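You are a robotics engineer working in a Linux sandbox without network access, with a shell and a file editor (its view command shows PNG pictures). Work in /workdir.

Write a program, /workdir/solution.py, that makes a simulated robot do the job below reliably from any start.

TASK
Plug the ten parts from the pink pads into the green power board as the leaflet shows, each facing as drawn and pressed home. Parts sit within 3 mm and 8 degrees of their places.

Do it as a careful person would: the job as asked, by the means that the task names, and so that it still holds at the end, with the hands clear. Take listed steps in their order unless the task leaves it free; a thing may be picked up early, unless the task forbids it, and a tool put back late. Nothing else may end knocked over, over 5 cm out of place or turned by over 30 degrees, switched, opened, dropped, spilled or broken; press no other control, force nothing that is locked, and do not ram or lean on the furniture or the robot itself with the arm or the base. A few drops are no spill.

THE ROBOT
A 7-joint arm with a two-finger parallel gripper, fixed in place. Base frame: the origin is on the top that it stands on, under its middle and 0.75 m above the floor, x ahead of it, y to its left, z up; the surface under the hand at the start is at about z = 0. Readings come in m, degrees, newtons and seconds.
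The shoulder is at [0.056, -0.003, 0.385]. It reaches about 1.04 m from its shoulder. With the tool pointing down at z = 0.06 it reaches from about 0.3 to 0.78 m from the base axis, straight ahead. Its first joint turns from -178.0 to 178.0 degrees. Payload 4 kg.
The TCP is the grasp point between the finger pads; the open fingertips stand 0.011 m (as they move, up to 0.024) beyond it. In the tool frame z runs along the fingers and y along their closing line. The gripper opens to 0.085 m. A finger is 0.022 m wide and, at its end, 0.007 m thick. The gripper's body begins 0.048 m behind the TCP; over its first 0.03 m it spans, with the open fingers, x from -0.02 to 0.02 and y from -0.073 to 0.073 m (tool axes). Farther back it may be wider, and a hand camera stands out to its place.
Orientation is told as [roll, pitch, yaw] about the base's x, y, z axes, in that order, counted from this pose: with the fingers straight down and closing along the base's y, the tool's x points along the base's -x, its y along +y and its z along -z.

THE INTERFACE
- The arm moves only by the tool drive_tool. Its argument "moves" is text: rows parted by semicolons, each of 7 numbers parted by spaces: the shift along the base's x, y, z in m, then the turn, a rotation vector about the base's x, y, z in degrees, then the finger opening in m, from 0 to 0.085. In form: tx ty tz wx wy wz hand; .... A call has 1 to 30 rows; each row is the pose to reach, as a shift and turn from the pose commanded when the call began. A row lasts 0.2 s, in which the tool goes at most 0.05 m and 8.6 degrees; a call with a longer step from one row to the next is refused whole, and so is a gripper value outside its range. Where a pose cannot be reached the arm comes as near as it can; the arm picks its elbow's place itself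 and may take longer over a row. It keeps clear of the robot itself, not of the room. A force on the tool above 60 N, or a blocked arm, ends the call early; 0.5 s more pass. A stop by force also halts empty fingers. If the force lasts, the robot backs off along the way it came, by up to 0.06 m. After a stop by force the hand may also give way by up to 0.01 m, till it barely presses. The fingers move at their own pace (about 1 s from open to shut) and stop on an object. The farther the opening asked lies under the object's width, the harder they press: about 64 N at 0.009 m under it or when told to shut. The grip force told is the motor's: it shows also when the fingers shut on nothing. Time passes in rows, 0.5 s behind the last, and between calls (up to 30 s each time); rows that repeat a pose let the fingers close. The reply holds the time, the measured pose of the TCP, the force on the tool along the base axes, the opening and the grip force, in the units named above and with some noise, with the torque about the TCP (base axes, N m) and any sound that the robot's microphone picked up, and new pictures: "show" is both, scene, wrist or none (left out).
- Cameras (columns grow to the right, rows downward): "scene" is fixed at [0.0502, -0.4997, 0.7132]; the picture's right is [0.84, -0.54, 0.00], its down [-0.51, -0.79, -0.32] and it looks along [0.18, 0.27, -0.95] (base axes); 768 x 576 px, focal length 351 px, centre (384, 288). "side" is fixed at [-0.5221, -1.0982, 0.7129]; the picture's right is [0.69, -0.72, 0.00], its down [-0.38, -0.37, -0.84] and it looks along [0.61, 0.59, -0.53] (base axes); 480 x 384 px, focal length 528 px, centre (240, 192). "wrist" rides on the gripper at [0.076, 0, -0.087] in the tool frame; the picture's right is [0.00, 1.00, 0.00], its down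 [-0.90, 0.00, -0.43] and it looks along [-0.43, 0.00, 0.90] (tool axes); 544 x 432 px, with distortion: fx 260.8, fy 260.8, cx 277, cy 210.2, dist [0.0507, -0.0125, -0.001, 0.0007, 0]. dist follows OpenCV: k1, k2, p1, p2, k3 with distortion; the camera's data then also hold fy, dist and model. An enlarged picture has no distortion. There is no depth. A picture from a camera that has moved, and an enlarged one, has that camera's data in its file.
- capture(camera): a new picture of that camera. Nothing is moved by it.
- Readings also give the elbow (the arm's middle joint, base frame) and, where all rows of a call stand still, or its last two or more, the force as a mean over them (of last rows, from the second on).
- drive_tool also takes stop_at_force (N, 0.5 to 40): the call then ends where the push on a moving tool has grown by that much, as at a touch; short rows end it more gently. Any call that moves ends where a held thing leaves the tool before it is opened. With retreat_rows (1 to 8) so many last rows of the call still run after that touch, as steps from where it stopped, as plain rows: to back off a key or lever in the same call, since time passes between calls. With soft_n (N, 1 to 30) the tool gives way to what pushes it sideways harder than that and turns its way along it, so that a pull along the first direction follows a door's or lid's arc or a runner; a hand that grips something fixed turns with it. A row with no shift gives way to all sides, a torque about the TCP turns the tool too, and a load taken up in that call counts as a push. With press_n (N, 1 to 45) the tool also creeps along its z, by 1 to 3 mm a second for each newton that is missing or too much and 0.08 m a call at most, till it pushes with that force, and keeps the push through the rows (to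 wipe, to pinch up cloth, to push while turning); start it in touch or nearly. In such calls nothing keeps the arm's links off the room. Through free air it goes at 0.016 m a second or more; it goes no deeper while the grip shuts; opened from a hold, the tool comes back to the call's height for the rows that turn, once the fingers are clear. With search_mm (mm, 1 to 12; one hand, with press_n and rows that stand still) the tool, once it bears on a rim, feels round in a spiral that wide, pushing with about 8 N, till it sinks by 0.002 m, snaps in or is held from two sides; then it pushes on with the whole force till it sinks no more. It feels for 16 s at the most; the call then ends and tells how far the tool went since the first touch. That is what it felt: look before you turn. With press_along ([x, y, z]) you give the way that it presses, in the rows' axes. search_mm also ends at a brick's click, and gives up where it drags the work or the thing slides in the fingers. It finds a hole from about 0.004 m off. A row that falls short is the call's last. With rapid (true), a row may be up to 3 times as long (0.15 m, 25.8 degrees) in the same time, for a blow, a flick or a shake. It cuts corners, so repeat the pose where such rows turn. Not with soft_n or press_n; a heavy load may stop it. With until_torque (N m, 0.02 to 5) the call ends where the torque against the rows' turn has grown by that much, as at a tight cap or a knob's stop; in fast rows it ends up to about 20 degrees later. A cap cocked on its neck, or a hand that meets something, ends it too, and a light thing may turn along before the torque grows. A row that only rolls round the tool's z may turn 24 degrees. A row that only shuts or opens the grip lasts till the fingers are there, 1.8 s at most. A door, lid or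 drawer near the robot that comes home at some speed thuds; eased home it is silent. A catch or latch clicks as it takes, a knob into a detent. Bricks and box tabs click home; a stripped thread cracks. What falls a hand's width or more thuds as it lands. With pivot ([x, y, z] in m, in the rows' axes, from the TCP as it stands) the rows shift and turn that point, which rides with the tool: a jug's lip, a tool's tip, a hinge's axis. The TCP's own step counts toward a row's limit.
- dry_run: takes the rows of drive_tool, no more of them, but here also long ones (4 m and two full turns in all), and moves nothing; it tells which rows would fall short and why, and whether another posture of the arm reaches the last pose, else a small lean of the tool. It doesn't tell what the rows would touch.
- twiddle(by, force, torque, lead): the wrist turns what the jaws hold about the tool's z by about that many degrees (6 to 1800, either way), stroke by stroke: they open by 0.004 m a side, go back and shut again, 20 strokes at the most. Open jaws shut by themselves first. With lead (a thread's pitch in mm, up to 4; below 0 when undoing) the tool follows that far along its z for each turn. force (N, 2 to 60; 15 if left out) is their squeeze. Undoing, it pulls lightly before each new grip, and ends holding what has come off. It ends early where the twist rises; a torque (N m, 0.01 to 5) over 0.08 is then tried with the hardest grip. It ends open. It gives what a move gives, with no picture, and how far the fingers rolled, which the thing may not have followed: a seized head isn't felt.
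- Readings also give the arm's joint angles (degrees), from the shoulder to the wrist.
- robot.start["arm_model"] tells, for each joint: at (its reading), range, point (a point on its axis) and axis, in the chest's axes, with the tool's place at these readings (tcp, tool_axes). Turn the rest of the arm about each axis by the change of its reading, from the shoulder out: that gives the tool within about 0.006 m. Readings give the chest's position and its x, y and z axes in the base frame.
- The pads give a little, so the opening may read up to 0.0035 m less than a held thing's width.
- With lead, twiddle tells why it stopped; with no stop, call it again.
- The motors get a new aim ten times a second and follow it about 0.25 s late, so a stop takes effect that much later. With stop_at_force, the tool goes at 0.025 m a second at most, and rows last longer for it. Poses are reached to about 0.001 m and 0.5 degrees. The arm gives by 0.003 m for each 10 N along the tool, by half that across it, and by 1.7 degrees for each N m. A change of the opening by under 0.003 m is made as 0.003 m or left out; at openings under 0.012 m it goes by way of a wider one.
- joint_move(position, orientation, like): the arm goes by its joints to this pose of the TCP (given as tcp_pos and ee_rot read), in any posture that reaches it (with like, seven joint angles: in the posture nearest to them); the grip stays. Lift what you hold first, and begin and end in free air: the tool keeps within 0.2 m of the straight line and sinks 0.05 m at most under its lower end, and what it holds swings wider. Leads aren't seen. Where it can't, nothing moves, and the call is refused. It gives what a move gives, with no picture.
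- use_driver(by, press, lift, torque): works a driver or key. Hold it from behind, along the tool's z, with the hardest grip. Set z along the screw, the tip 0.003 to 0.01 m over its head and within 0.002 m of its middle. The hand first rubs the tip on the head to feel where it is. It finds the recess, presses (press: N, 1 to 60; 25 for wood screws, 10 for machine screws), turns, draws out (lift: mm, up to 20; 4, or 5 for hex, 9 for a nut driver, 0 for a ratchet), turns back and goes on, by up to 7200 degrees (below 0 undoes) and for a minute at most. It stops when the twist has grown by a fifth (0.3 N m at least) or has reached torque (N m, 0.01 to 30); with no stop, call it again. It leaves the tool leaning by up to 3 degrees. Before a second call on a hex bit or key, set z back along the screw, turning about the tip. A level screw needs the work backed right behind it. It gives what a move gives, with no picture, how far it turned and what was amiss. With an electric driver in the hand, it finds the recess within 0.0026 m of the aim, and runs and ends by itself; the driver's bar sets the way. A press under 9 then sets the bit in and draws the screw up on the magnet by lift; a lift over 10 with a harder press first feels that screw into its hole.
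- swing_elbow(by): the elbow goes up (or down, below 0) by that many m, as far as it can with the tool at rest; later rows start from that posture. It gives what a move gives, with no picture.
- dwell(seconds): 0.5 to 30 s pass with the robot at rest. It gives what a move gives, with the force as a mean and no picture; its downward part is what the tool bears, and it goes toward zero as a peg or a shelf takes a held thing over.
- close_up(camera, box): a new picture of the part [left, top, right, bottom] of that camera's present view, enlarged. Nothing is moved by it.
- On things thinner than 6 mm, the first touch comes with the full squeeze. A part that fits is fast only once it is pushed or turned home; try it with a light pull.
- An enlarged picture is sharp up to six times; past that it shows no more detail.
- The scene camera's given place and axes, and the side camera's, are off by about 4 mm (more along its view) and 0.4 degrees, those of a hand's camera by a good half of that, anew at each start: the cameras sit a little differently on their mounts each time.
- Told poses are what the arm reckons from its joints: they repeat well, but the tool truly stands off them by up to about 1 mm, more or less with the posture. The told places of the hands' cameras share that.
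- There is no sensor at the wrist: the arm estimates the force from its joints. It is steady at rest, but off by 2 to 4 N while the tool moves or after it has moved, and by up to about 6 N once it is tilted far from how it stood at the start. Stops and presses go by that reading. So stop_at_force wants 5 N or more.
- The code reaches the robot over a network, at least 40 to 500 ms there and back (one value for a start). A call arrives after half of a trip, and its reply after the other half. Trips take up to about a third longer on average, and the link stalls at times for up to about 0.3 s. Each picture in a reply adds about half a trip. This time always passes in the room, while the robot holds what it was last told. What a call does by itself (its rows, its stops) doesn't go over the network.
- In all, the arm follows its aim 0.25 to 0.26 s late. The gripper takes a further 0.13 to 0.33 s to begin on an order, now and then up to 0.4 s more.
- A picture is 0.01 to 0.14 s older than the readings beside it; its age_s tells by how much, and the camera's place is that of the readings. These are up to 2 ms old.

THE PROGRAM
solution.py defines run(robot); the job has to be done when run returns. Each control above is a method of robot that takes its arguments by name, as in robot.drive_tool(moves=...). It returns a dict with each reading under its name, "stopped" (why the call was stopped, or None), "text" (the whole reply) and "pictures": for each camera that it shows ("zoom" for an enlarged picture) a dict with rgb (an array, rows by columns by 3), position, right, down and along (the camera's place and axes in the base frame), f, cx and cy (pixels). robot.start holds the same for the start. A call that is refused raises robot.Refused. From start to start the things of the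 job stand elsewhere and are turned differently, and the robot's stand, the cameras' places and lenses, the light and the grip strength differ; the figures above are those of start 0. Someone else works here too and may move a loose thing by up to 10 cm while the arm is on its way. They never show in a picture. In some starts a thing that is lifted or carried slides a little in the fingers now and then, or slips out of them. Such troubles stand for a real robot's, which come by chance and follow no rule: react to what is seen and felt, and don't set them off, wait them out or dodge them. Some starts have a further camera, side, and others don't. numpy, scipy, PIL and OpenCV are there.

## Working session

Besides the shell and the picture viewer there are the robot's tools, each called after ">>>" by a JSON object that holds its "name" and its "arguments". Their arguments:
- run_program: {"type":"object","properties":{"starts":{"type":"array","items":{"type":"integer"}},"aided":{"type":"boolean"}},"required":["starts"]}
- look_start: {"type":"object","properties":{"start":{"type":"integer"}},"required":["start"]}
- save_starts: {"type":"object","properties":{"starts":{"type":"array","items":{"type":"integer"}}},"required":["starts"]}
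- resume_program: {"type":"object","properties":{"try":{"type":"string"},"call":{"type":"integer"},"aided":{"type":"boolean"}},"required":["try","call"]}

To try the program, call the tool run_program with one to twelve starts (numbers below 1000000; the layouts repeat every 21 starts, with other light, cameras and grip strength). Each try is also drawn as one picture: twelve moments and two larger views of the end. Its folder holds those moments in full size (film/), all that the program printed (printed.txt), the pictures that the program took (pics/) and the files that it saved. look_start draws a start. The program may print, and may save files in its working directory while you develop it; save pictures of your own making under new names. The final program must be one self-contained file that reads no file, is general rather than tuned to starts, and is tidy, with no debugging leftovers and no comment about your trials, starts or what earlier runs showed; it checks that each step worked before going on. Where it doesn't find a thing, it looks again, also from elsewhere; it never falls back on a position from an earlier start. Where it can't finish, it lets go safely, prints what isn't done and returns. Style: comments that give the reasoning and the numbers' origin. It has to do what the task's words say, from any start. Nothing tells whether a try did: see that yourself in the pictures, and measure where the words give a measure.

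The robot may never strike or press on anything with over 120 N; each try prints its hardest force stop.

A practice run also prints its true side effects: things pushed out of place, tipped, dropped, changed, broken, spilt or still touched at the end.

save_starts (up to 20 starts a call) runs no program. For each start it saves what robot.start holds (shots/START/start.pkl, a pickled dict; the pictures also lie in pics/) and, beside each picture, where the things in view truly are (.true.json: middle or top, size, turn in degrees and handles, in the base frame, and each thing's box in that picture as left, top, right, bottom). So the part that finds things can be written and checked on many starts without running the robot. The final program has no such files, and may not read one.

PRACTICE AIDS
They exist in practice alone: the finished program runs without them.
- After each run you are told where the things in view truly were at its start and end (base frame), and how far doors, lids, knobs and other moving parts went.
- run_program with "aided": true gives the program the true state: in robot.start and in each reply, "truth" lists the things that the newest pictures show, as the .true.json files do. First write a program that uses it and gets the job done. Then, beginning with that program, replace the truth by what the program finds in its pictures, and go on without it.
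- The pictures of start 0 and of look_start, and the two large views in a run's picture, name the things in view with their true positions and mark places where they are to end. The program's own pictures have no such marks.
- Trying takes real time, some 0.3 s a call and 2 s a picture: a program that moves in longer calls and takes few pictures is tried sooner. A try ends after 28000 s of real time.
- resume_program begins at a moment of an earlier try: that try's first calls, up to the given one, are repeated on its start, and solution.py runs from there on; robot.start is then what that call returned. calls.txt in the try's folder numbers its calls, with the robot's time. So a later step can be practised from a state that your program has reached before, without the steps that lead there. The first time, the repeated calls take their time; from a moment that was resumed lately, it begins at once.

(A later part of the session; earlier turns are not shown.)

```bash
cd /workdir && cat src/e_arm.py src/f_sight.py
```

```text
# ----------------------------------------------------------------------------
# The arm
# ----------------------------------------------------------------------------

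class Mishap(Exception):
    """A step did not work; the job looks again and tries anew."""


class Slipped(Mishap):
    """The part has left the fingers."""


class Moved(Mishap):
    """The board is no longer where it was."""


class Unseen(Mishap):
    """The held part does not show as it should."""


class Lost(Mishap):
    """A part is not to be found."""


TOOL_DOWN = np.diag([-1.0, 1.0, -1.0])
CAMERA = pose(np.array([[0, 1, 0], [-0.9026, 0, -0.4305], [-0.4305, 0, 0.9026]]).T, (76, 0, -87))
# The camera sees the fingertips 34 degrees off the tool's axis; a sight at 11 degrees is well clear of them.
SIGHT = turn(EY, -11) @ EZ


class Joints:
    """Forward and inverse kinematics, from the arm's own description. Angles in radians."""

    # Degrees kept from each joint's end stop, so that the short straight moves never meet one.
    SPARE = np.array([8, 6, 8, 2, 10, 4, 10])

    def __init__(self, start):
        model = start["arm_model"]
        chest = pose(np.array(start["chest axes"]).T, 1000 * np.array(start["chest position"]))
        self.at, self.limits = np.radians(model["at"]), np.radians(model["range"])
        self.points = carry(chest, 1000 * np.array(model["point"]))
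        self.axes = unit(np.array(model["axis"]) @ chest[:3, :3].T)
        self.tool = chest @ pose(squared_up(np.array(model["tool_axes"]).T), 1000 * np.array(model["tcp"]))
        upright, points, _ = self.forward(np.zeros(7))
        self.shoulder, self.upright = np.r_[points[0, :2], points[1, 2]], upright[:3, :3]
        self.upper, self.fore, self.hand = np.diff([*points[1::2, 2], upright[2, 3]])

    def forward(self, q):
        """The tool's pose, and a point on each joint's axis with that axis."""
        T, points, axes = np.eye(4), [], []
        turns = Rotation.from_rotvec(self.axes * (q - self.at)[:, None]).as_matrix()
        for R, point, axis in zip(turns, self.points, self.axes):
            points.append(carry(T, point))
            axes.append(T[:3, :3] @ axis)
            T = T @ pose(R, point - R @ point)
        return T @ self.tool, np.array(points), np.array(axes)

    def follow(self, q, T):
        """The posture nearest to q that reaches T, or None."""
        for _ in range(10):
            now, points, axes = self.forward(q)
            error = difference(T, now) * [1, 1, 1, 300, 300, 300]
            if np.abs(error).max() < 0.3:
                return q if (self.room(q) > self.SPARE / 2).all() else None
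            J = np.c_[np.cross(axes, now[:3, 3] - points), 300 * axes].T
            q = q + J.T @ np.linalg.solve(J @ J.T + 10 * np.eye(6), error)
        return None

    def room(self, q):
        return np.degrees(np.minimum(q - self.limits[:, 0], self.limits[:, 1] - q))

    def best(self, T, near=None):
        """The easiest posture for T and its cost (inf: out of reach), taking the links as straight."""
        reach = T[:3, 3] - self.hand * T[:3, 2] - self.shoulder
        d = np.linalg.norm(reach)
        bend = (d * d - self.upper ** 2 - self.fore ** 2) / (2 * self.upper * self.fore)
        if not -1 < bend < 0.95:  # an elbow straighter than 18 degrees moves the tool poorly
            return None, np.inf
        # The elbow lies on a circle about the line from shoulder to wrist; keep it on the upper half.
        swing = np.radians(np.arange(-60, 61, 5.0))[:, None]
        out = (d * d + self.upper ** 2 - self.fore ** 2) / (2 * d)
        aside = unit(np.cross(reach, EZ))
        elbow = reach * out / d + np.sqrt(self.upper ** 2 - out ** 2) * (
            np.cos(swing) * np.cross(aside, reach / d) + np.sin(swing) * aside)
        z3, z4 = elbow / self.upper, (reach - elbow) / self.fore
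        hinge = unit(np.cross(z3, z4))

        def euler(M):
            return np.stack([np.arctan2(M[:, 1, 2], M[:, 0, 2]), np.arccos(np.clip(M[:, 2, 2], -1, 1)),
                             np.arctan2(M[:, 2, 1], -M[:, 2, 0])], 1)

        shoulder = euler(np.stack([np.cross(hinge, z3), hinge, z3], 2)) * [1, 1, -1]
        wrist = euler(np.stack([np.cross(hinge, z4), hinge, z4], 1) @ T[:3, :3] @ self.upright.T) * [-1, 1, -1]
        q = np.concatenate([np.c_[shoulder, np.full(len(swing), np.arccos(bend)), w]
                            for w in (wrist, wrist * [1, -1, 1] + [np.pi, 0, np.pi])])
        q = (q + np.pi) % (2 * np.pi) - np.pi
        room = self.room(q)
        cost = np.tile(swing[:, 0], 2) ** 2 + (np.maximum(1 - room / 30, 0) ** 2).sum(1) + (q[:, 5] < 0)
        cost += np.maximum(1 - np.abs(q[:, 5]) / 0.25, 0)  # a straight wrist spins at each small move
        if near is not None:
            cost += 0.04 * ((q - near) ** 2).sum(1)
        cost[(room < self.SPARE).any(1)] = np.inf
        return q[cost.argmin()], cost.min()

    def posture(self, T, near=None):
        q, cost = self.best(T, near)
        return self.follow(q, T) if np.isfinite(cost) else None

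    def between(self, a, b):
        """Postures from a to b, bent so that the tool keeps near the straight line and leans little."""
        A, B = self.forward(a)[0], self.forward(b)[0]
        way = []
        for share in np.linspace(0, 1, self.legs(a, b) + 1)[1:-1]:
            q = even = a + share * (b - a)
            wanted = A + share * (B - A)
            for _ in range(6):
                T, points, axes = self.forward(q)
                # A radian of lean counts as 150 mm of distance, a radian of any joint as 60.
                J = np.c_[np.cross(axes, T[:3, 3] - points), 150 * np.cross(axes, T[:3, 2]), 60 * np.eye(7)].T
                error = np.r_[wanted[:3, 3] - T[:3, 3], 150 * (unit(wanted[:3, 2]) - T[:3, 2]), 60 * (even - q)]
                q = np.clip(q + np.linalg.lstsq(J, error)[0], *(self.limits + np.radians(np.outer(self.SPARE, (0.5, -0.5)))).T)
            way.append(q)
        return [a, *way, b]

    @staticmethod
    def legs(a, b):
        """Into how many joint moves to part a way so that the tool bows out by 30 mm at the most."""
        return int(np.ceil((np.abs(b - a) / np.radians([35, 25, 40, 35, 45, 40, 120])).max() - 0.01))

    def bulk(self, q, carried):
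        """The solids of the forearm, and of all that the tool carries, in this posture."""
        T, points, axes = self.forward(q)
        along = unit(points[5] - points[3])
        across = unit(np.cross(axes[3], along))
        forearm = pose(np.array([across, np.cross(along, across), along]).T, points[3])
        return np.concatenate([placed(T, carried), placed(forearm, solids(((-52, 52), (-60, 60), (-50, self.fore))))])


class Arm:
    """The robot's controls in mm and poses. T is the tool as measured, aim as last commanded."""

    def __init__(self, robot):
        self.robot, self.joints = robot, Joints(robot.start)
        self.lens = robot.start["pictures"]["wrist"]
        self.camera = CAMERA
        self.snapped = False
        self.note(robot.start)
        self.aim, self.opening = self.T, min(self.gap, 85)

    def note(self, reply):
        self.T = pose(Rotation.from_euler("xyz", reply["ee_rot"], degrees=True).as_matrix() @ TOOL_DOWN,
                      1000 * np.array(reply["tcp_pos"]))
        self.q, self.gap = np.radians(reply["joint angles"]), 1000 * reply["finger_gap"]
        self.force, self.squeeze = np.array(reply["force"]), reply["gripper_force"]
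        heard = [line for line in reply["text"].splitlines() if line.startswith("heard")]
        self.snapped |= any(word in line for line in heard for word in ("snap", "click"))
        self.stopped = reply["stopped"]
        if self.stopped:
            self.aim = self.T
            if "left the tool" in self.stopped:
                raise Slipped("the part slipped out of the fingers")

    def glide(self, T, pace=20.0, opening=None, detour=(), **options):
        """Go straight to T at `pace` mm a row, after the shifts of a detour; tells whether the move ran to its end."""
        self.opening = self.opening if opening is None else opening
        step = difference(T, self.aim) * [1, 1, 1, *[180 / np.pi] * 3]
        count = int(np.clip(np.ceil(max(np.linalg.norm(step[:3]) / pace, np.linalg.norm(step[3:]) / 5)), 1, 27))
        shares = np.minimum(np.arange(1, count + 2) / count, 1)  # a last row at rest lets the arm settle
        steps = [np.r_[aside, 0, 0, 0] for aside in detour] + [share * step for share in shares]
        rows = [np.r_[step[:3] / 1000, step[3:], self.opening / 1000] for step in steps]
        try:
            reply = self.robot.drive_tool(moves="; ".join(" ".join(f"{v:.5f}" for v in row) for row in rows), **options)
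        except self.robot.Refused as refusal:
            raise Mishap(f"a move was refused: {refusal}")
        self.aim = T
        self.note(reply)
        return not self.stopped

    def settle(self, T, ways=(EX, EY), point=np.zeros(3)):
        """Go to T in free air, until a point of the tool is within 0.3 mm of its place along these ways.

        The arm makes no step under 1 mm, so it lands anywhere within 0.6 mm of its aim and cannot be
        nudged from there. It can step aside and land anew, though; about one landing in three is good.
        """
        if not np.allclose(T, self.aim):
            self.glide(T)
        drift = np.zeros(3)
        for count in range(12):
            error = carry(self.T, point) - carry(T, point)
            if np.linalg.norm(error + drift) > 4:
                raise Mishap("the tool fell short of its place")
            if np.linalg.norm(ways @ error) < 0.25 + 0.02 * count and np.linalg.norm(error) < 1:
                return
            # What goes beyond that scatter, or comes again and again, is an error of the aim as kept here.
            error -= 0.75 * np.clip(error, -0.6, 0.6)
            self.aim, drift = shift(error) @ self.aim, drift + error
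            self.glide(T, detour=[2.5 * unit(np.array([1, np.tan(2.4 * count)])[:len(ways)] @ ways)])

    def grip(self, opening):
        self.opening = float(np.clip(opening, 0, 85))
        self.note(self.robot.drive_tool(moves=f"0 0 0 0 0 0 {self.opening / 1000:.4f}"))

    def is_clear(self, postures, carried, obstacles, margin):
        """Whether the way through these postures keeps the margin, or what its ends allow."""
        way = [postures[0]]
        for a, b in zip(postures, postures[1:]):
            # No point of the hand is farther than these levers (mm) from each joint.
            count = int(np.abs(b - a) @ [700, 700, 500, 500, 300, 350, 110] / 25) + 2
            way += list(np.linspace(a, b, count)[1:])
        ends = [clearance(self.joints.bulk(q, carried), obstacles, enough=margin)[0] for q in (way[0], way[-1])]
        chunks = (np.concatenate([self.joints.bulk(q, carried) for q in way[first::4]]) for first in range(min(4, len(way))))
        return all(clearance(chunk, obstacles, enough=margin)[0] > min(ends) - 1.5 for chunk in chunks)

    def route(self, goal, carried, obstacles):
        """Postures that lead to the goal through free air, as low and as straight as will do."""
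        ends = [self.joints.forward(q)[0] for q in (self.q, goal)]
        chance = np.random.default_rng(0)
        # There is more room higher up, and nearer to the robot.
        for lift, inward, detours in ((0, 0, 0), (25, 0, 0), (60, 0, 0), (120, 0, 10), (120, 0.25, 10),
                                      (200, 0.4, 10), (0, 0, 30), (200, 0, 30), (200, 0.3, 60), (60, 0, 100)):
            a, b = (self.joints.follow(q, shift(lift * EZ - inward * T[:3, 3] * [1, 1, 0]) @ T)
                    for q, T in zip((self.q, goal), ends))
            a, b = self.q if a is None else a, goal if b is None else b
            # A detour leans the upper arm back and opens the elbow, which raises the hand.
            bends = chance.normal([0, -0.3, 0, -0.3, 0, 0.2, 0], [0.25, 0.2, 0.2, 0.3, 0.2, 0.4, 0.3], (detours, 7))
            for middle in [self.joints.between(a, b), *([a, (a + b) / 2 + bend, b] for bend in sorted(bends, key=np.linalg.norm))]:
                way = [self.q, *middle, goal]
                if (self.joints.room(np.array(way[2:-2] or way)) > 0).all() and self.is_clear(way, carried, obstacles, 12):
                    return way
        raise Mishap("no clear way for the arm")

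    def travel(self, goal, obstacles, load=solids()):
        """Go to a posture by the joints, in legs so short that the robot keeps to the checked way."""
        way = self.route(goal, np.concatenate([hand(self.gap), load]), obstacles)
        for a, b in zip(way, way[1:]):
            for q in np.linspace(a, b, self.joints.legs(a, b) + 1)[1:]:
                T = self.joints.forward(q)[0]
                try:
                    reply = self.robot.joint_move(
                        position=(T[:3, 3] / 1000).tolist(), like=np.degrees(q).tolist(),
                        orientation=Rotation.from_matrix(T[:3, :3] @ TOOL_DOWN).as_euler("xyz", degrees=True).tolist())
                except self.robot.Refused:
                    self.glide(T)  # over one leg the straight way is much the same
                else:
                    self.aim = T
                    self.note(reply)
                if self.stopped or np.linalg.norm(self.T[:3, 3] - T[:3, 3]) > 10:
                    raise Mishap(f"the arm did not get through: {self.stopped}")

    def face(self, target, distance, obstacles, taken=(), screens=solids(), load=solids()):
        """Bring the camera to where it sees the target past the screens, from another side than those taken."""
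        options = []
        for lean, azimuth in itertools.product((14, 26, 38), range(0, 360, 30)):
            outward = turn(EZ, azimuth) @ turn(EY, lean)
            apart = min((np.degrees(np.arccos(min(outward[:, 2] @ unit(eye - target), 1))) for eye in taken), default=90)
            beam = placed(pose(outward, target), solids(((-4, 4), (-4, 4), (10, distance))))
            # Views 40 degrees apart fix the depth about as well as the other two directions.
            fault = max(40 - apart, 0) / 8 + abs(lean - 26) / 40 + (8 - clearance(beam, screens, enough=8)[0]) / 6
            for yaw in range(0, 360, 30):
                R = turn(EZ, yaw) @ TOOL_DOWN
                R = turn(np.cross(outward[:, 2], R @ SIGHT), np.degrees(np.arccos(-outward[:, 2] @ R @ SIGHT))) @ R
                T = pose(R, target + distance * outward[:, 2] - R @ CAMERA[:3, 3])
                q, cost = self.joints.best(T, self.q)
                if np.isfinite(cost):
                    options.append((fault + cost + 0.15 * np.abs(q - self.q).sum(), T))
        carried = np.concatenate([hand(self.gap), load])
        for _, T in sorted(options, key=lambda option: option[0]):
            q = self.joints.posture(T, self.q)
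            if q is not None and clearance(self.joints.bulk(q, carried), obstacles)[0] > 11:
                return self.travel(q, obstacles, load)
        raise Mishap("no place to look from")

    def look(self, target, width):
        """A picture from the hand camera, enlarged to show `width` mm across at the target."""
        x, y, z = carry(inv(self.T @ self.camera), target)
        whole = np.array(self.lens["rgb"].shape[1::-1], float)
        size = np.clip(width * self.lens["f"] / z / whole[0], 1 / 6, 0.95) * whole
        middle = self.lens["f"] * np.array([x, y]) / z + [self.lens["cx"], self.lens["cy"]]
        corner = np.clip(middle - size / 2, 0, whole - size)
        reply = self.robot.close_up(camera="wrist", box=np.r_[corner, corner + size].tolist())
        # The camera's place is taken from the tool's, so that what it sees is right for the fingers.
        return View(reply["pictures"]["zoom"], self.T @ self.camera)


# ----------------------------------------------------------------------------
# Finding a part's pose from its colours
# ----------------------------------------------------------------------------

# Colours in a picture that is balanced so that the pads come out as PINK.
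PINK, WOOD = (170, 120, 132), (150, 100, 45)
PAINTS = dict(black=(40, 41, 42), white=(220, 224, 223), yellow=(224, 204, 40), navy=(53, 100, 179),
              purple=(89, 52, 127), teal=(30, 94, 100), blue=(59, 131, 228), red=(201, 53, 48),
              green=(110, 209, 97), gold=(208, 170, 57), metal=(180, 186, 184))
BLACK, *SHINY = (list(PAINTS).index(name) for name in ("black", "gold", "metal"))
SURE = 2.0  # the most that one pixel may say for or against a colour (a log of odds)
BINS = (48, 48, 16)


def colour_bins(rgb):
    """Bin by the logs of red / green, blue / green and brightness: shade shifts only the last."""
    r, g, b = np.moveaxis(np.log(np.minimum(rgb, 300) + 12), -1, 0)  # the 12 calms the grain of dark pixels
    index = [(r - g + 1.2) / 3, (b - g + 1.6) / 3, (np.maximum(np.maximum(r, g), b) - 2.6) / 3.2]
    return np.ravel_multi_index([(v * n).astype(int) for v, n in zip(index, BINS)], BINS, mode="clip")


def density(rgb, blur):
    counts = np.bincount(colour_bins(rgb).ravel(), minlength=np.prod(BINS)).reshape(BINS)
    return gaussian_filter(counts / max(counts.sum(), 1), blur, mode="nearest").ravel()


@functools.cache
def paint_densities():
    """How each paint may look: lit directly or by what the pads and the wood throw back, with gloss or glare."""
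    def linear(colour):
        return (np.array(colour) / 255) ** 2.2

    where, direct, strength, glaring, sheen = np.random.default_rng(0).random((5, 30000, 1))
    bounce = 0.5 * np.where(where < 0.7, linear(PINK), linear(WOOD))
    light = (bounce + direct ** 0.7 * (1 - bounce)) * 0.45 * 3.7 ** strength
    gloss = np.where(glaring < 0.12, 0.5 * sheen ** 2, light * (0.007 + 0.032 * sheen))
    return np.array([density(255 * (linear(paint) * light + gloss) ** (1 / 2.2), (1, 1, 0.6)) for paint in PAINTS.values()])


@functools.cache
def paint_numbers(shape):
    """Each box's place in PAINTS, or one past the end for colours that tell nothing."""
    return np.array([list(PAINTS).index(b[2]) if b[2] in PAINTS else len(PAINTS) for b in shape.boxes])


class Evidence:
    """What each pixel of a view says for each paint, against the colours that surround the target.

    Pixels within `radius` of the target do not count as surroundings. Those that show one of the
    other shapes say nothing, unless it is a pad or the bare board, which no part resembles.
    """

    def __init__(self, view, balance, target, radius=0, others=()):
        self.view, self.eye = view, view.T[:3, 3]
        depth = carry(inv(view.T), target)[2]
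        self.scale = max(round(0.4 * view.f / depth), 1)  # pixels of about 0.4 mm are fine enough
        self.grain = self.scale * depth / view.f
        w, h = view.size // self.scale
        rgb = cv2.resize(view.rgb[:h * self.scale, :w * self.scale], (w, h), interpolation=cv2.INTER_AREA) * balance
        self.pixels = (np.dstack(np.meshgrid(np.arange(w), np.arange(h))) + 0.5) * self.scale - 0.5
        self.depth, self.taken, self.says = np.full((h, w), np.inf), np.zeros((h, w), bool), np.zeros((h, w))
        for shape, T in others:
            self.leave_out(shape, T)
        far = np.linalg.norm(self.pixels - view.project(target), axis=2) * depth / view.f > radius
        around = rgb[far & ~self.taken][::3]
        usual = density(np.concatenate([around * shade for shade in (1, 1, 0.7, 0.5, 0.35)]), (0.8, 0.8, 0.8))
        odds = (paint_densities() + 1e-5) / (usual + 0.03 * paint_densities().sum(0) + 4e-5)
        odds[SHINY] = 0.5 + 0.5 * odds[SHINY]  # these often mirror their surroundings
        # So do glossy black faces, dimly: no dark pixel (under about 80) speaks against black.
        dark = np.arange(len(usual)) % BINS[2] <= 9
        odds[BLACK, dark] = np.maximum(odds[BLACK, dark], 1)
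        table = np.c_[np.clip(np.log(odds), -SURE, SURE).T / SURE, np.zeros(len(usual))]
        self.says = np.float32(table)[colour_bins(rgb)]
        self.says[self.taken] = self.says[[0, -1]] = self.says[:, [0, -1]] = 0

    def leave_out(self, shape, T):
        cells, boxes, far = self.covered(shape, T)
        self.depth[cells] = far
        self.taken[cells] = np.array([b[2] not in ("pink", "board") for b in shape.boxes])[boxes]
        self.says[self.taken] = 0

    def covered(self, shape, T):
        """The cells in which a shape shows in front of the others, which of its boxes shows there, and how far."""
        corners = self.view.project(carry(T, shape.corners)) / self.scale
        (left, top), (right, bottom) = np.clip([corners.min(0), corners.max(0) + 2], 0, 1e4).astype(int)
        back, window = inv(T), np.s_[top:bottom, left:right]
        first, far = shape.hit(carry(back, self.eye), self.view.rays(self.pixels[window]) @ back[:3, :3].T)
        rows, columns = np.nonzero(far < self.depth[window])
        return (rows + top, columns + left), first[rows, columns], far[rows, columns]

    def rate(self, shape, T):
        """How much of a shape's picture (mm2) has the right colours, less how much has wrong ones; and its area."""
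        cells, boxes, _ = self.covered(shape, T)
        paints = paint_numbers(shape)[boxes]
        counts = np.where(np.isin(paints, SHINY), 0.3, paints < len(PAINTS)) * ~self.taken[cells]
        return np.array([self.says[(*cells, paints)].sum(), counts.sum()]) * self.grain ** 2

    def rate_many(self, shape, R, middles):
        """The first figure of rate, roughly, for many turns and places of the shape's middle."""
        ways, points, boxes, areas = shape.aspects
        aspect = (np.float32(np.einsum("nij,ni->nj", R, self.eye - middles)) @ ways.T).argmax(1)
        back = inv(self.view.T)
        c = points[aspect] @ np.float32(back[:3, :3] @ R).transpose(0, 2, 1) + np.float32(carry(back, middles))[:, None]
        h, w, n = self.says.shape
        column, row = (np.clip((c[..., k] / c[..., 2] * self.view.f + self.view.centre[k] + 0.5) / self.scale,
                               0, most - 1).astype(int) for k, most in enumerate((w, h)))
        said = self.says.ravel()[(row * w + column) * n + paint_numbers(shape)[boxes][aspect]]
        return said.mean(1) * areas[aspect]

    def heat(self, kind, grid):
        """How much more of each of a kind's telling colours shows at each point of a level grid than around it."""
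        cells = (self.view.project(grid) + 0.5) / self.scale - 0.5
        blur = 0.5 * kind.radius / (grid[0, 1, 0] - grid[0, 0, 0])
        shares = []
        for name in kind.tells:
            shown = sample(np.maximum(self.says[..., list(PAINTS).index(name)], 0) ** 2, cells)
            shares.append(cv2.GaussianBlur(shown, (0, 0), blur) - 1.5 * cv2.GaussianBlur(shown, (0, 0), 3 * blur))
        return np.prod(np.maximum(shares, 0), axis=0) ** (1 / len(shares))


def guesses(kind, evidence, T, spread, most=8):
    """Distinct likely poses near T, by hill climbing from many random ones.

    spread holds, as rows, the shifts (mm) and turns (radians) by which the pose may be off; turns
    of a radian or more mean that the part may lie any way up.
    """
    shape, chance = kind.shape, np.random.default_rng(0)
    tumbled = np.abs(spread[:, 3:]).max() >= 1

    def rated(R, p):
        return R, p, sum(e.rate_many(shape, R, p) for e in evidence)

    def shaken(R, p, mm, degrees):
        sizes = np.maximum(np.linalg.norm(spread[:, :3], axis=1) / mm, np.linalg.norm(spread[:, 3:], axis=1) / np.radians(degrees))
        steps = chance.normal(size=(len(p), len(spread))) @ (spread / np.maximum(sizes, 1)[:, None])
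        return rated(Rotation.from_rotvec(steps[:, 3:]).as_matrix() @ R, p + steps[:, :3])

    def climbed(R, p, score, rounds, mm, degrees):
        for _ in range(rounds):
            new = shaken(R, p, mm, degrees)
            better = new[2] > score
            R[better], p[better], score[better] = (values[better] for values in new)
        return R, p, score

    def best(R, p, score, count, degrees):
        order = np.argsort(-score)[:600]
        likeness = np.max([R[order].reshape(-1, 9) @ (R[order] @ S[:3, :3]).reshape(-1, 9).T for S in kind.turns], axis=0)
        order = order[~np.triu(likeness > 1 + 2 * np.cos(np.radians(degrees)) + 1e-6, 1).any(0)][:count]
        return R[order], p[order], score[order]

    R, p, score = shaken(T[:3, :3], np.tile(carry(T, shape.middle), (3000, 1)), 100, 360)
    if tumbled:
        # Once the place is roughly known, spend the guesses on the turn.
        p = np.median(p[np.argsort(-score)[:40]], axis=0) + chance.normal(0, 2, (8000, 3))
        found = climbed(*best(*rated(Rotation.random(len(p), chance).as_matrix(), p), 500, 0), 12, 1.2, 8)
        found = best(*climbed(*best(*found, 120, 15), 20, 0.7, 5), 30, 25)
        # A boxy part looks much the same after quarter turns about its body, so try those of the best too.
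        R, p, _ = best(*found, 6, 25)
        turned = R[:, None] @ Rotation.create_group("O").as_matrix()
        p = p[:, None] + (R[:, None] - turned) @ (kind.body - shape.middle)
        found = map(np.concatenate, zip(found, rated(turned.reshape(-1, 3, 3), p.reshape(-1, 3))))
    else:
        found = best(R, p, score, 100, 0)
    apart = 20 if tumbled else 5
    R, p, score = best(*climbed(*best(*climbed(*found, 25, 0.7, 5), 24, apart), 50, 0.3, 2.5), most, apart)
    return [pose(r, c - r @ shape.middle) for r, c, s in zip(R, p, score) if s >= score[0] - 0.3 * abs(score[0])]


class Sighting:
    """A pose fitted to the edges, with how well the colours match (-1 to 1) and the share of edges met."""

    def __init__(self, kind, evidence, T, others, prior=None):
        self.T, self.share = fit(kind.shape, T, [e.view for e in evidence], (2, 1.2, 0.6), prior, others)
        self.right, area = sum(e.rate(kind.shape, self.T) for e in evidence)
        self.match, self.prior = self.right / (area + 20), prior


def likeliest(kind, evidence, starts, others, shakes=0):
    """The best of the fits from these (pose, prior) pairs; shaking it gets it out of near misses."""
    def merit(s):
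        return 0.6 * s.right / most + s.share

    found = [Sighting(kind, evidence, T, others, prior) for T, prior in starts]
    most, chance = max(max(abs(s.right) for s in found), 1), np.random.default_rng(0)
    best = max(found, key=merit)
    for count in range(shakes):
        if count > 3 and best.share > 0.72:
            break
        size = (1 + count % 2) * np.array([0.4, 0.4, 0.4, 0.08, 0.08, 0.08])
        T = nudged(best.T @ shift(kind.body), chance.normal(0, size)) @ shift(-kind.body)
        best = max(best, Sighting(kind, evidence, T, others, best.prior), key=merit)
    return best


def anyhow(mm):
    return np.diag([mm, mm, mm, 3, 3, 3.0])


def trust(mm, degrees):
    """The inverse covariance of a pose that is good to so much along, and about, each axis."""
    return np.diag(1 / np.r_[np.broadcast_to(mm, 3), np.radians(np.broadcast_to(degrees, 3))] ** 2)
```

```bash
cd /workdir && cat src/b_shape.py src/g_plane.py; cat mk.sh lg.sh; cat dev/hook.py dev/r1.py dev/g1.py
```

```text
# ----------------------------------------------------------------------------
# Shapes made of coloured boxes, and fitting their edges to pictures
# ----------------------------------------------------------------------------

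def box(x, y, z, colour, radius=0.0):
    """A box from its three spans; a span of no length makes it a print on a face."""
    return np.array([x[0], y[0], z[0]], float), np.array([x[1], y[1], z[1]], float), colour, radius


def span(middle, length):
    return middle - length / 2, middle + length / 2


def entry(lo, hi, origin, rays):
    """For each ray and box, how many ray lengths from the origin it enters (inf: never)."""
    scale = (1 / np.where(np.abs(rays) < 1e-9, 1e-9, rays)).astype(np.float32)
    near, far = np.float32(0), np.float32(np.inf)
    for k in range(3):
        a = np.float32(lo[:, k] - origin[k]) * scale[..., k, None]
        b = np.float32(hi[:, k] - origin[k]) * scale[..., k, None]
        near, far = np.maximum(near, np.minimum(a, b)), np.minimum(far, np.maximum(a, b))
    return np.where(near <= far, near, np.inf)


class Shape:
    def __init__(self, boxes, pitch=1.0):
        self.boxes = boxes
        self.lo, self.hi = (np.array([b[i] for b in boxes]) for i in (0, 1))
        self.solid = (self.hi - self.lo).min(1) > 0
        self.size = self.hi.max(0) - self.lo.min(0)
        self.middle = (self.hi.max(0) + self.lo.min(0)) / 2
        self.solids = solids(*np.dstack([self.lo, self.hi])[self.solid])
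        self.corners = np.array([c for lo, hi in zip(self.lo[self.solid], self.hi[self.solid])
                                 for c in itertools.product(*zip(lo, hi))])
        rows = []
        for index, (lo, hi, colour, radius) in enumerate(boxes):
            for k, i, j in ((0, 1, 2), (1, 2, 0), (2, 0, 1)):
                count = int((hi[k] - lo[k]) / pitch + 0.27) * (colour != "text")  # lettering has no outline
                sides = [(-1, 1) if hi[a] > lo[a] else (0,) for a in (i, j)]
                for si, sj in itertools.product(*sides):
                    n1, n2 = np.eye(3)[i] * si, np.eye(3)[j] * sj
                    core = (lo + hi) / 2 + (n1 + n2) * ((hi - lo) / 2 - radius)
                    for t in (np.arange(count) + 0.5) / max(count, 1) - 0.5:
                        rows.append(np.r_[core + np.eye(3)[k] * t * (hi[k] - lo[k] - 2 * radius),
                                          np.eye(3)[k], n1, n2, radius, index])
        rows = np.array(rows)
        self.core, self.way, self.n1, self.n2 = (rows[:, a:a + 3] for a in (0, 3, 6, 9))
        self.radius, self.owner = rows[:, 12:13], rows[:, 13].astype(int)
        # Prints are known to be lighter (+1) or darker (-1) than what surrounds them.
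        light = np.array([1 if b[2] in ("white", "yellow") else -1 for b in boxes])
        self.tone = (light * ~self.solid)[self.owner]

    def hides(self, eye, points, owner=None):
        """Which points lie behind one of the boxes (other than their own) for that eye."""
        rays = points - eye
        first = entry(self.lo[self.solid] + 0.03, self.hi[self.solid] - 0.03, eye, rays)
        if owner is not None:
            first[owner[:, None] == np.flatnonzero(self.solid)] = np.inf
        return first.min(1) < 1 - 0.05 / np.linalg.norm(rays, axis=1)

    def hit(self, eye, rays):
        """The first box along each ray, and how far it is (inf: none). Prints lie on top of their face."""
        far = entry(self.lo, self.hi, eye, rays)
        return (far * (1 - 1e-4 * ~self.solid)).argmin(-1), far.min(-1)

    def aspects(self):
        """For 400 directions of view: 90 points spread over what shows, their boxes, and the area."""
        z = np.linspace(-0.9975, 0.9975, 400)
        spiral = np.arange(400) * np.pi * (3 - np.sqrt(5))
        ways = np.c_[np.sqrt(1 - z * z) * np.cos(spiral), np.sqrt(1 - z * z) * np.sin(spiral), z]
        scatter = (np.arange(500)[:, None] * [0.7548777, 0.5698403]) % 1  # fills a square evenly
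        points, boxes, areas = [], [], []
        for way in ways:
            across = unit(np.cross(way, EZ))
            plane = np.array([across, np.cross(way, across)])
            flat = (self.corners - self.middle) @ plane.T
            eye = self.middle + 1000 * way
            rays = self.middle + (flat.min(0) + scatter * np.ptp(flat, axis=0)) @ plane - eye
            first, far = self.hit(eye, rays)
            shown = np.flatnonzero(np.isfinite(far))
            some = np.resize(shown, 90)
            points.append(eye + rays[some] * far[some, None] - self.middle)
            boxes.append(first[some])
            areas.append(np.ptp(flat, axis=0).prod() * len(shown) / len(rays))
        return np.float32(ways), np.float32(points), np.array(boxes), np.array(areas)

    def edges(self, eye):
        """Points on all edges as they appear from the eye, and which of them show."""
        sight = eye - self.core
        f1, f2 = (sight * self.n1).sum(1) > 0, (sight * self.n2).sum(1) > 0
        # A rounded edge appears at its crest between two seen faces, else where the sight grazes it.
        crest = unit(self.n1 + self.n2)
        graze = unit(np.cross(self.way, sight))
        graze *= np.sign((graze * crest).sum(1, keepdims=True))
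        points = self.core + self.radius * np.where((f1 & f2)[:, None], crest, graze)
        shown = f1 | f2 | ~self.solid[self.owner]
        shown[shown] = ~self.hides(eye, points[shown], self.owner[shown])
        return points, shown


class View:
    """One picture, undistorted, with its camera's pose T (right, down, along)."""

    def __init__(self, picture, T=None):
        self.rgb, self.f = np.ascontiguousarray(picture["rgb"], np.uint8), picture["f"]
        self.centre = np.array([picture["cx"], picture["cy"]]) - 0.5
        if picture.get("dist") is not None:
            K = np.array([[self.f, 0, self.centre[0]], [0, self.f, self.centre[1]], [0, 0, 1]])
            self.rgb = cv2.undistort(self.rgb, K, np.array(picture["dist"], float))
        axes = np.array([picture[k] for k in ("right", "down", "along")], float).T
        self.T = pose(squared_up(axes), 1000 * np.array(picture["position"], float)) if T is None else T
        self.size = np.array(self.rgb.shape[1::-1])
        # Colour gradients as a tensor, relative to the brightness so that shaded edges count too.
        soft = cv2.GaussianBlur(self.rgb.astype(np.float32), (0, 0), 1.0)
        level = cv2.GaussianBlur(soft.mean(2), (0, 0), 2.0)[..., None] + 40
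        gx, gy = (cv2.Sobel(soft, cv2.CV_32F, a, 1 - a, scale=1 / 8) / level for a in (1, 0))
        self.tensor = np.dstack([(gx * gx).sum(2), (gx * gy).sum(2), (gy * gy).sum(2)])
        self.slope = np.dstack([gx.sum(2), gy.sum(2)])

    def project(self, points):
        c = carry(inv(self.T), points)
        return self.f * c[..., :2] / np.maximum(c[..., 2:], 1) + self.centre

    def rays(self, pixels):
        flat = (np.asarray(pixels, float) - self.centre) / self.f
        return np.concatenate([flat, np.ones_like(flat[..., :1])], -1) @ self.T[:3, :3].T

    def on_level(self, pixels, z):
        rays = self.rays(pixels)
        return self.T[:3, 3] + rays * (z - self.T[2, 3]) / np.minimum(rays[..., 2:], -1e-3)

    def inside(self, pixels, border=0):
        return ((pixels >= border) & (pixels <= self.size - 1 - border)).all(-1)


def sample(image, pixels):
    return cv2.remap(image, np.float32(pixels), None, cv2.INTER_LINEAR)


class Matches:
    """For each visible edge point of a shape, the picture's four best edges along its normal."""

    def __init__(self, shape, T, view, reach, others=()):
        eye = view.T[:3, 3]
        points, shown = shape.edges(carry(inv(T), eye))
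        world = carry(T, points)
        shown &= view.inside(view.project(world), 4)
        for other, where in others:
            back = inv(where)
            shown[shown] = ~other.hides(carry(back, eye), carry(back, world[shown]))
        self.view, self.index = view, np.flatnonzero(shown)
        self.points, world = points[shown], world[shown]
        self.pixels = view.project(world)
        self.grain = np.maximum(carry(inv(view.T), world)[:, 2], 1) / view.f  # mm per pixel
        along = view.project(world + shape.way[shown] @ T[:3, :3].T) - self.pixels
        # Foreshortened edges crowd their points; weigh them by their length in the picture.
        self.length = np.minimum(np.linalg.norm(along, axis=1) * self.grain, 1)
        along = unit(along)
        self.normal = along[:, ::-1] * [1, -1]
        self.offset = self.strength = np.zeros((0, 4))
        if not len(world):
            return
        most = int(np.clip(reach / np.median(self.grain), 4, 40))
        steps = np.arange(-most - 1, most + 2)
        line = self.pixels[:, None] + steps[:, None] * self.normal[:, None]
        J = sum(sample(view.tensor, line + s * along[:, None]) for s in (-2, 0, 2)) / 3
        nx, ny = self.normal[:, :1], self.normal[:, 1:]
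        across = J[..., 0] * nx * nx + 2 * J[..., 1] * nx * ny + J[..., 2] * ny * ny
        # Edges that run more than about 25 degrees off the expected way cancel out here.
        value = np.sqrt(np.maximum(across - 4 * (J[..., 0] + J[..., 2] - across), 0))
        outward = view.project(world + 0.1 * (shape.n1 + shape.n2)[shown] @ T[:3, :3].T) - self.pixels
        rise = self.normal * (-shape.tone[shown] * (outward * self.normal).sum(1))[:, None]
        value *= (sample(view.slope, line) * rise[:, None]).sum(2) >= 0
        a, b, c = value[:, :-2], value[:, 1:-1], value[:, 2:]
        peak = np.where((b > a) & (b >= c), b, 0)
        place = steps[1:-1] + np.clip((c - a) / (2 * np.maximum(2 * b - a - c, 1e-9)), -0.5, 0.5)
        strength = peak ** 2 / (peak ** 2 + 0.025 ** 2)  # camera grain stays under 0.01
        best = np.argsort(-strength * (1 - 0.5 * np.abs(place) / most), axis=1)[:, :4]
        self.offset = np.take_along_axis(place, best, 1)
        self.strength = np.take_along_axis(strength, best, 1)

    def gaps(self, T, blur):
        """Gap (mm) from each point to its likely edge, its weight, and how well an edge is met."""
        moved = ((self.view.project(carry(T, self.points)) - self.pixels) * self.normal).sum(1)
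        gap = (self.offset - moved[:, None]) * self.grain[:, None]
        blur = np.maximum(blur, 0.8 * self.grain)[:, None]
        near = self.strength * np.exp(-0.5 * (gap / blur) ** 2)
        total = near.sum(1)
        return ((near * gap).sum(1) / (total + 1e-9), self.length * total / (total + 0.25),
                near.max(1, initial=0))

    def slopes(self, T):
        """How each point moves along its normal (mm) as T is nudged."""
        arm = self.points @ T[:3, :3].T
        c = carry(inv(self.view.T), arm + T[:3, 3])
        pull = np.c_[self.normal, -(self.normal * c[:, :2]).sum(1) / c[:, 2]] @ self.view.T[:3, :3].T
        return np.c_[pull, np.cross(arm, pull)]


def fit(shape, T, views, reaches=(2.5, 1.2, 0.6), prior=None, others=()):
    """Pull a shape's pose onto the edges in the views, searching within each reach (mm) in turn.

    prior is a pose and its 6 x 6 inverse covariance. Returns the pose and the share of the visible
    edges that were met.
    """
    # The tool stands off its told pose differently in each posture, so each of several views may slip.
    slips, give = np.zeros((len(views), 3)), 0.3 if len(views) > 1 else 0.01
    stiffness = np.diag([0.3] * 3 + [30] * 3 + [give ** -2] * slips.size)  # the first six only damp
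    for reach in reaches:
        found = [Matches(shape, shift(slip) @ T, view, reach, others) for view, slip in zip(views, slips)]
        for blur in reach * np.array([0.5, 0.4, 0.3, 0.25, 0.2]):
            H, g = stiffness.copy(), np.r_[np.zeros(6), -slips.ravel() / give ** 2]
            for m, slip, own in zip(found, slips, np.eye(len(views))):
                gap, weight, _ = m.gaps(shift(slip) @ T, blur)
                J = m.slopes(T)
                J = np.c_[J, np.kron(own, J[:, :3])]
                # Neighbouring points err alike, so each counts as if it were good to 0.3 mm only.
                H += J.T * weight @ J / 0.3 ** 2
                g += J.T @ (weight * gap) / 0.3 ** 2
            if prior is not None:
                H[:6, :6] += prior[1]
                g[:6] += prior[1] @ difference(prior[0], T)
            step = np.linalg.solve(H, g)
            T, slips = nudged(T, step[:6]), slips + step[6:].reshape(-1, 3)
    met = sum((m.gaps(shift(slip) @ T, 0.2)[2] * m.length).sum() for m, slip in zip(found, slips))
    return T, met / (sum(m.length.sum() for m in found) + 5)


# ----------------------------------------------------------------------------
# Finding the big things roughly, by their hue in pictures laid flat onto the bench
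# ----------------------------------------------------------------------------

def level_grid(middle, half, step, z):
    ticks = np.arange(-(half // step), half // step + 1) * float(step)
    return np.dstack([*np.meshgrid(middle[0] + ticks, middle[1] + ticks), np.full((len(ticks),) * 2, z)])


def hues(views, grid):
    """Maps from 0 to 1 of what is pink in any view, and of what is unlike wood and pads in all of them.

    Glare and the hand whiten or hide the wood, but in another place in each view.
    """
    pink, grey = np.zeros(grid.shape[:2], np.float32), np.full(grid.shape[:2], np.nan, np.float32)
    for view in views:
        pixels = view.project(grid)
        r, g, b = np.moveaxis(np.log(sample(cv2.GaussianBlur(view.rgb, (0, 0), 0.8), pixels) + np.float32(12)), -1, 0)
        # log(r / g) and log(b / g) are about 0.32 and 0.09 on the pads, 0.39 and -0.57 on the wood.
        pink = np.maximum(pink, np.clip(np.min([r - g - 0.12, 0.7 - r + g, b - g + 0.2], axis=0) / 0.1, 0, 1))
        grey = np.fmin(grey, np.where(view.inside(pixels), np.clip((0.22 - r + g) / 0.15, 0, 1), np.nan))
    return pink, np.nan_to_num(grey, nan=0.5)


def peaks(heat, apart, count):
    """Rows and columns of the highest points of a map, some cells apart."""
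    heat, found = heat.copy(), []
    for _ in range(count):
        row, column = np.unravel_index(heat.argmax(), heat.shape)
        found.append((row, column))
        cv2.circle(heat, (int(column), int(row)), int(apart), -1.0, -1)
    return found


def beyond(points, size):
    """How far points lie outside a rectangle about the origin (below 0: inside)."""
    return (np.abs(points[..., :2]) - np.divide(size, 2)).max(-1)


def rectangles(hue, grid, size, count):
    """Likely poses of a rectangle that has the hue while its rim of 16 mm has not, with scores up to 1."""
    step = grid[0, 1, 0] - grid[0, 0, 0]
    offsets = level_grid((0, 0), np.hypot(*size) / 2 + 24, step, 0)
    yaws, scores = np.arange(0, 180, np.degrees(2 * step / max(size))), []
    for yaw in yaws:
        out = beyond(offsets @ turn(EZ, yaw), size)
        inner, band, rim = (np.float32(part / part.sum()) for part in (out < 0, np.abs(out + 12) < 12, np.abs(out - 8) < 8))
        scores.append(cv2.filter2D(hue, -1, (inner + band) / 2 - rim, borderType=cv2.BORDER_REPLICATE))
    best, way = np.max(scores, axis=0), np.argmax(scores, axis=0)
    return [(pose(turn(EZ, yaws[way[cell]]), grid[cell] * [1, 1, 0]), best[cell])
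            for cell in peaks(best, 0.8 * min(size) / step, count)]


#!/bin/bash
# mk.sh [extra files]: build solution.py
cd /workdir; cat src/[a-y]_*.py "$@" > solution.py; python -m py_compile solution.py
#!/bin/bash
# lg.sh RUN : compact log
cd /workdir; grep -v "glide\|grip .* -> \|done$\|  board \|  pad \|  held \|shows_home .* True\|spot missing \[\]" runs/$1*/log.txt | sed 's/ ([A-Z0-9 ]*)//; s/ tip .*//; s/  */ /g' | cut -c1-${2:-170}


import pickle,time,traceback
LOG=[]; PICS=[]
def say(*a):
    LOG.append('[%d] '%CALLS[0]+' '.join(str(x) for x in a))
CALLS=[0]
def r(v,n=1): return str(np.round(v,n).tolist()).replace(' ','')
class Spy:
    def __init__(s,robot): s._r=robot
    def __getattr__(s,k):
        v=getattr(s._r,k)
        if k in('start','Refused'): return v
        def call(**kw):
            try: out=v(**kw)
            except s._r.Refused as e:
                say('REFUSED',k,e); raise
            CALLS[0]+=1; return out
        return call
def _wrap(cls,name,after):
    f=getattr(cls,name)
    def g(self,*a,**k):
        try: out=f(self,*a,**k)
        except Mishap as e:
            say('!!',name,type(e).__name__,e); raise
        after(self,out,*a,**k); return out
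    setattr(cls,name,g)
_fit=fit; LAST=[]
def fit(*a,**k):
    o=_fit(*a,**k); LAST[:]=[o]; return o
_lk=likeliest; LL=[]
def likeliest(*a,**k):
    o=_lk(*a,**k); LL[:]=[o]; return o
_plan=plan
def plan(b,p):
    g,goal,direct=o=_plan(b,p); a,c=p.T@g.G,goal@g.G
    say('PLAN %s at %s tilt%.0f %s w%.1f bite%.1f ax%d lean %.0f/%.0f cam%s tip %s'%(p.name,r(p.T[:3,3]),slant(p.T[:3,2]),'dir' if direct else 'TWO',g.width,g.bite,np.abs(g.G[:3,1]).argmax(),slant(-a[:3,2]),slant(-c[:3,2]),'up' if c[2,0]>0 else 'dn',r(carry(g.G,fingertip(g.width)*EZ))))
    return o
def keep(tag,items):
    v=PICS[-1]; v['tag']=tag; v['items']=items
def _look(s,v,t,w):
    PICS.append(dict(jpg=cv2.imencode('.jpg',v.rgb,[1,95])[1],f=v.f,c=v.centre,T=v.T,tool=s.T,q=s.q,gap=s.gap,call=CALLS[0],tag='',items=[]))
_wrap(Arm,'look',_look)
def _glide(s,o,T,*a,**k):
    j=CUR[0]
    if j is not None:
        if j.held is not None: t=j.bench.off_home(j.part,s.T@j.held)[0]
        else: t=carry(inv(j.bench.board@j.part.socket.home),carry(s.T,fingertip(0)*EZ))-j.part.kind.crown
        CURVE.append(('(%.1f,%.1f)'%tuple(t[:2]) if len(CURVE)==0 or s.snapped else '')+'%.1f@%.0f'%(t[2],2.5*(s.T[2,3]-T[2,3]))+('STOP' if s.stopped else '')); return
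    if k or (a and a[0]<2): say('   glide z%.1f aim%.1f'%(s.T[2,3],T[2,3]),'xy',r(s.T[:2,3]-T[:2,3]),'F',r(s.force,0),'gap%.1f'%s.gap,'SNAP'*s.snapped,(s.stopped or '')[:12])
_wrap(Arm,'glide',_glide)
_wrap(Arm,'grip',lambda s,o,w: say('   grip %.1f -> %.1f %.0fN F'%(w,s.gap,s.squeeze),r(s.force)))
_wrap(Arm,'travel',lambda *a,**k: None)
def _ins(s,o,p):
    f=LL[0]; say('inspect',p.name,o,'%.2f/%.2f'%(f.match,f.share),r(f.T[:3,3]))
    for v in PICS[-4:]:
        if not v['tag']: v['tag']='insp'; v['items']=[(p.kind.name,f.T)]
_wrap(Bench,'inspect',_ins)
_wrap(Bench,'spot',lambda s,o,v: say('spot missing',[p.name for p in s.parts if p.T is None and not p.home]))
_wrap(Bench,'find_board',lambda s,o,*a,**k: say('board',r(s.board[:3,3]),r(heading(s.board[:3,0]))))
def _wp(s,o,**k):
    d=difference(s.held,inv(s.grasp.G)); T=s.arm.T@s.held; sh=_fit(s.part.kind.shape,T,[View(dict(rgb=cv2.imdecode(PICS[-1]['jpg'],1),f=PICS[-1]['f'],cx=PICS[-1]['c'][0]+.5,cy=PICS[-1]['c'][1]+.5,right=EX,down=EY,along=EZ,position=EX),PICS[-1]['T'])],(.6,),(T,trust(.01,.01)),s.in_view()[:1])[1]
    say('  held',r(d[:3]),r(np.degrees(d[3:])),'%.2f'%sh,'grip %.1f %.0fN'%(s.arm.gap,s.arm.squeeze)); keep('held',[(s.part.kind.name,T)]); PICS[-1]['G']=s.grasp.G
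_wrap(Job,'watch_part',_wp)
PB=[None]
def _wb(s,o):
    T=s.bench.board; h=s.part.socket.home[:3,3]; say('  board',r(carry(T,h)-carry(T if PB[0] is None else PB[0],h)),'%.2f'%LAST[0][1]); PB[0]=T; keep('board',[('board',T)])
_wrap(Job,'watch_board',_wb)
_lower=Job.lower
def lower(s,*a,**k):
    o=_lower(s,*a,**k)
    return o
Job.lower=lower
CURVE=[]
_push=Job.push
def push(s,low,**k):
    CURVE[:]=[]; CUR[0]=s; o=_push(s,low,**k); CUR[0]=None
    say('  PUSH',s.part.name,' '.join(CURVE[:-1]),'SNAP' if s.arm.snapped else 'no %.0f'%o); return o
Job.push=push
CUR=[None]
_wrap(Job,'watch_board',lambda s,o: None)
_wrap(Bench,'shows_home',lambda s,o,p,v: (say('  shows_home',p.name,o,'%.2f'%LAST[0][1],r(difference(inv(s.board@p.socket.home)@LAST[0][0],np.eye(4))*[1,1,1,57,57,57])),keep('home',[(p.kind.name,LAST[0][0])])))
_wrap(Bench,'follow_pads',lambda s,o,p: say('  pad %.2f'%LAST[0][1],r(min((LAST[0][0][:3,3]-T[:3,3] for _,T in s.pads),key=np.linalg.norm))))
_wrap(Job,'recover',lambda s,o: say('recovered'))
for n in('pick','draw_out','insert','press','put_down'): _wrap(Job,n,lambda s,o,*a,n=n: say(n,'done'))
def dump(job):
    open('log.txt','w').write('\n'.join(LOG)+'\n'); b=job.bench
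    pickle.dump(dict(P=PICS,row=b.row,board=b.board,pads=[(PADS.index(p),T) for p,T in b.pads],stand=b.stand,parts=[(p.T,p.home) for p in b.parts],cam=job.arm.camera,bal=b.balance),open('log.pkl','wb'))
_run=run
def run(robot):
    t=time.time(); jobs=[]; init=Job.__init__
    def keepjob(s,rb): init(s,rb); jobs.append(s)
    Job.__init__=keepjob
    try: _run(Spy(robot))
    except Exception: print(traceback.format_exc()[-600:])
    dump(jobs[0]); print([int(p.home) for p in jobs[0].bench.parts],round(time.time()-t),'s real')
exec(open('/workdir/dev/v.py').read().split("if __name__")[0])
def offline(run):
    d=glob.glob('/workdir/runs/%s*'%run)[0]; s=int(d.split('start')[1]); D=pickle.load(open(d+'/log.pkl','rb'))
    class R: pass
    rr=R(); rr.start=pickle.load(open(f'/workdir/shots/{s%21}/start.pkl','rb')); arm=Arm(rr); arm.camera=D['cam']; b=Bench(arm)
    b.board=D['board']; b.pads=[(PADS[i],T) for i,T in D['pads']]; b.stand=D['stand']; b.row=D['row']; b.balance=D['bal']; b.clutter=placed(b.row,CLUTTER); b.calibrated=True
    for p,(T,h) in zip(b.parts,D['parts']): p.T,p.home=T,h
    return b,D
def pic(D,c): return min(D['P'],key=lambda p:abs(p['call']-c))
```

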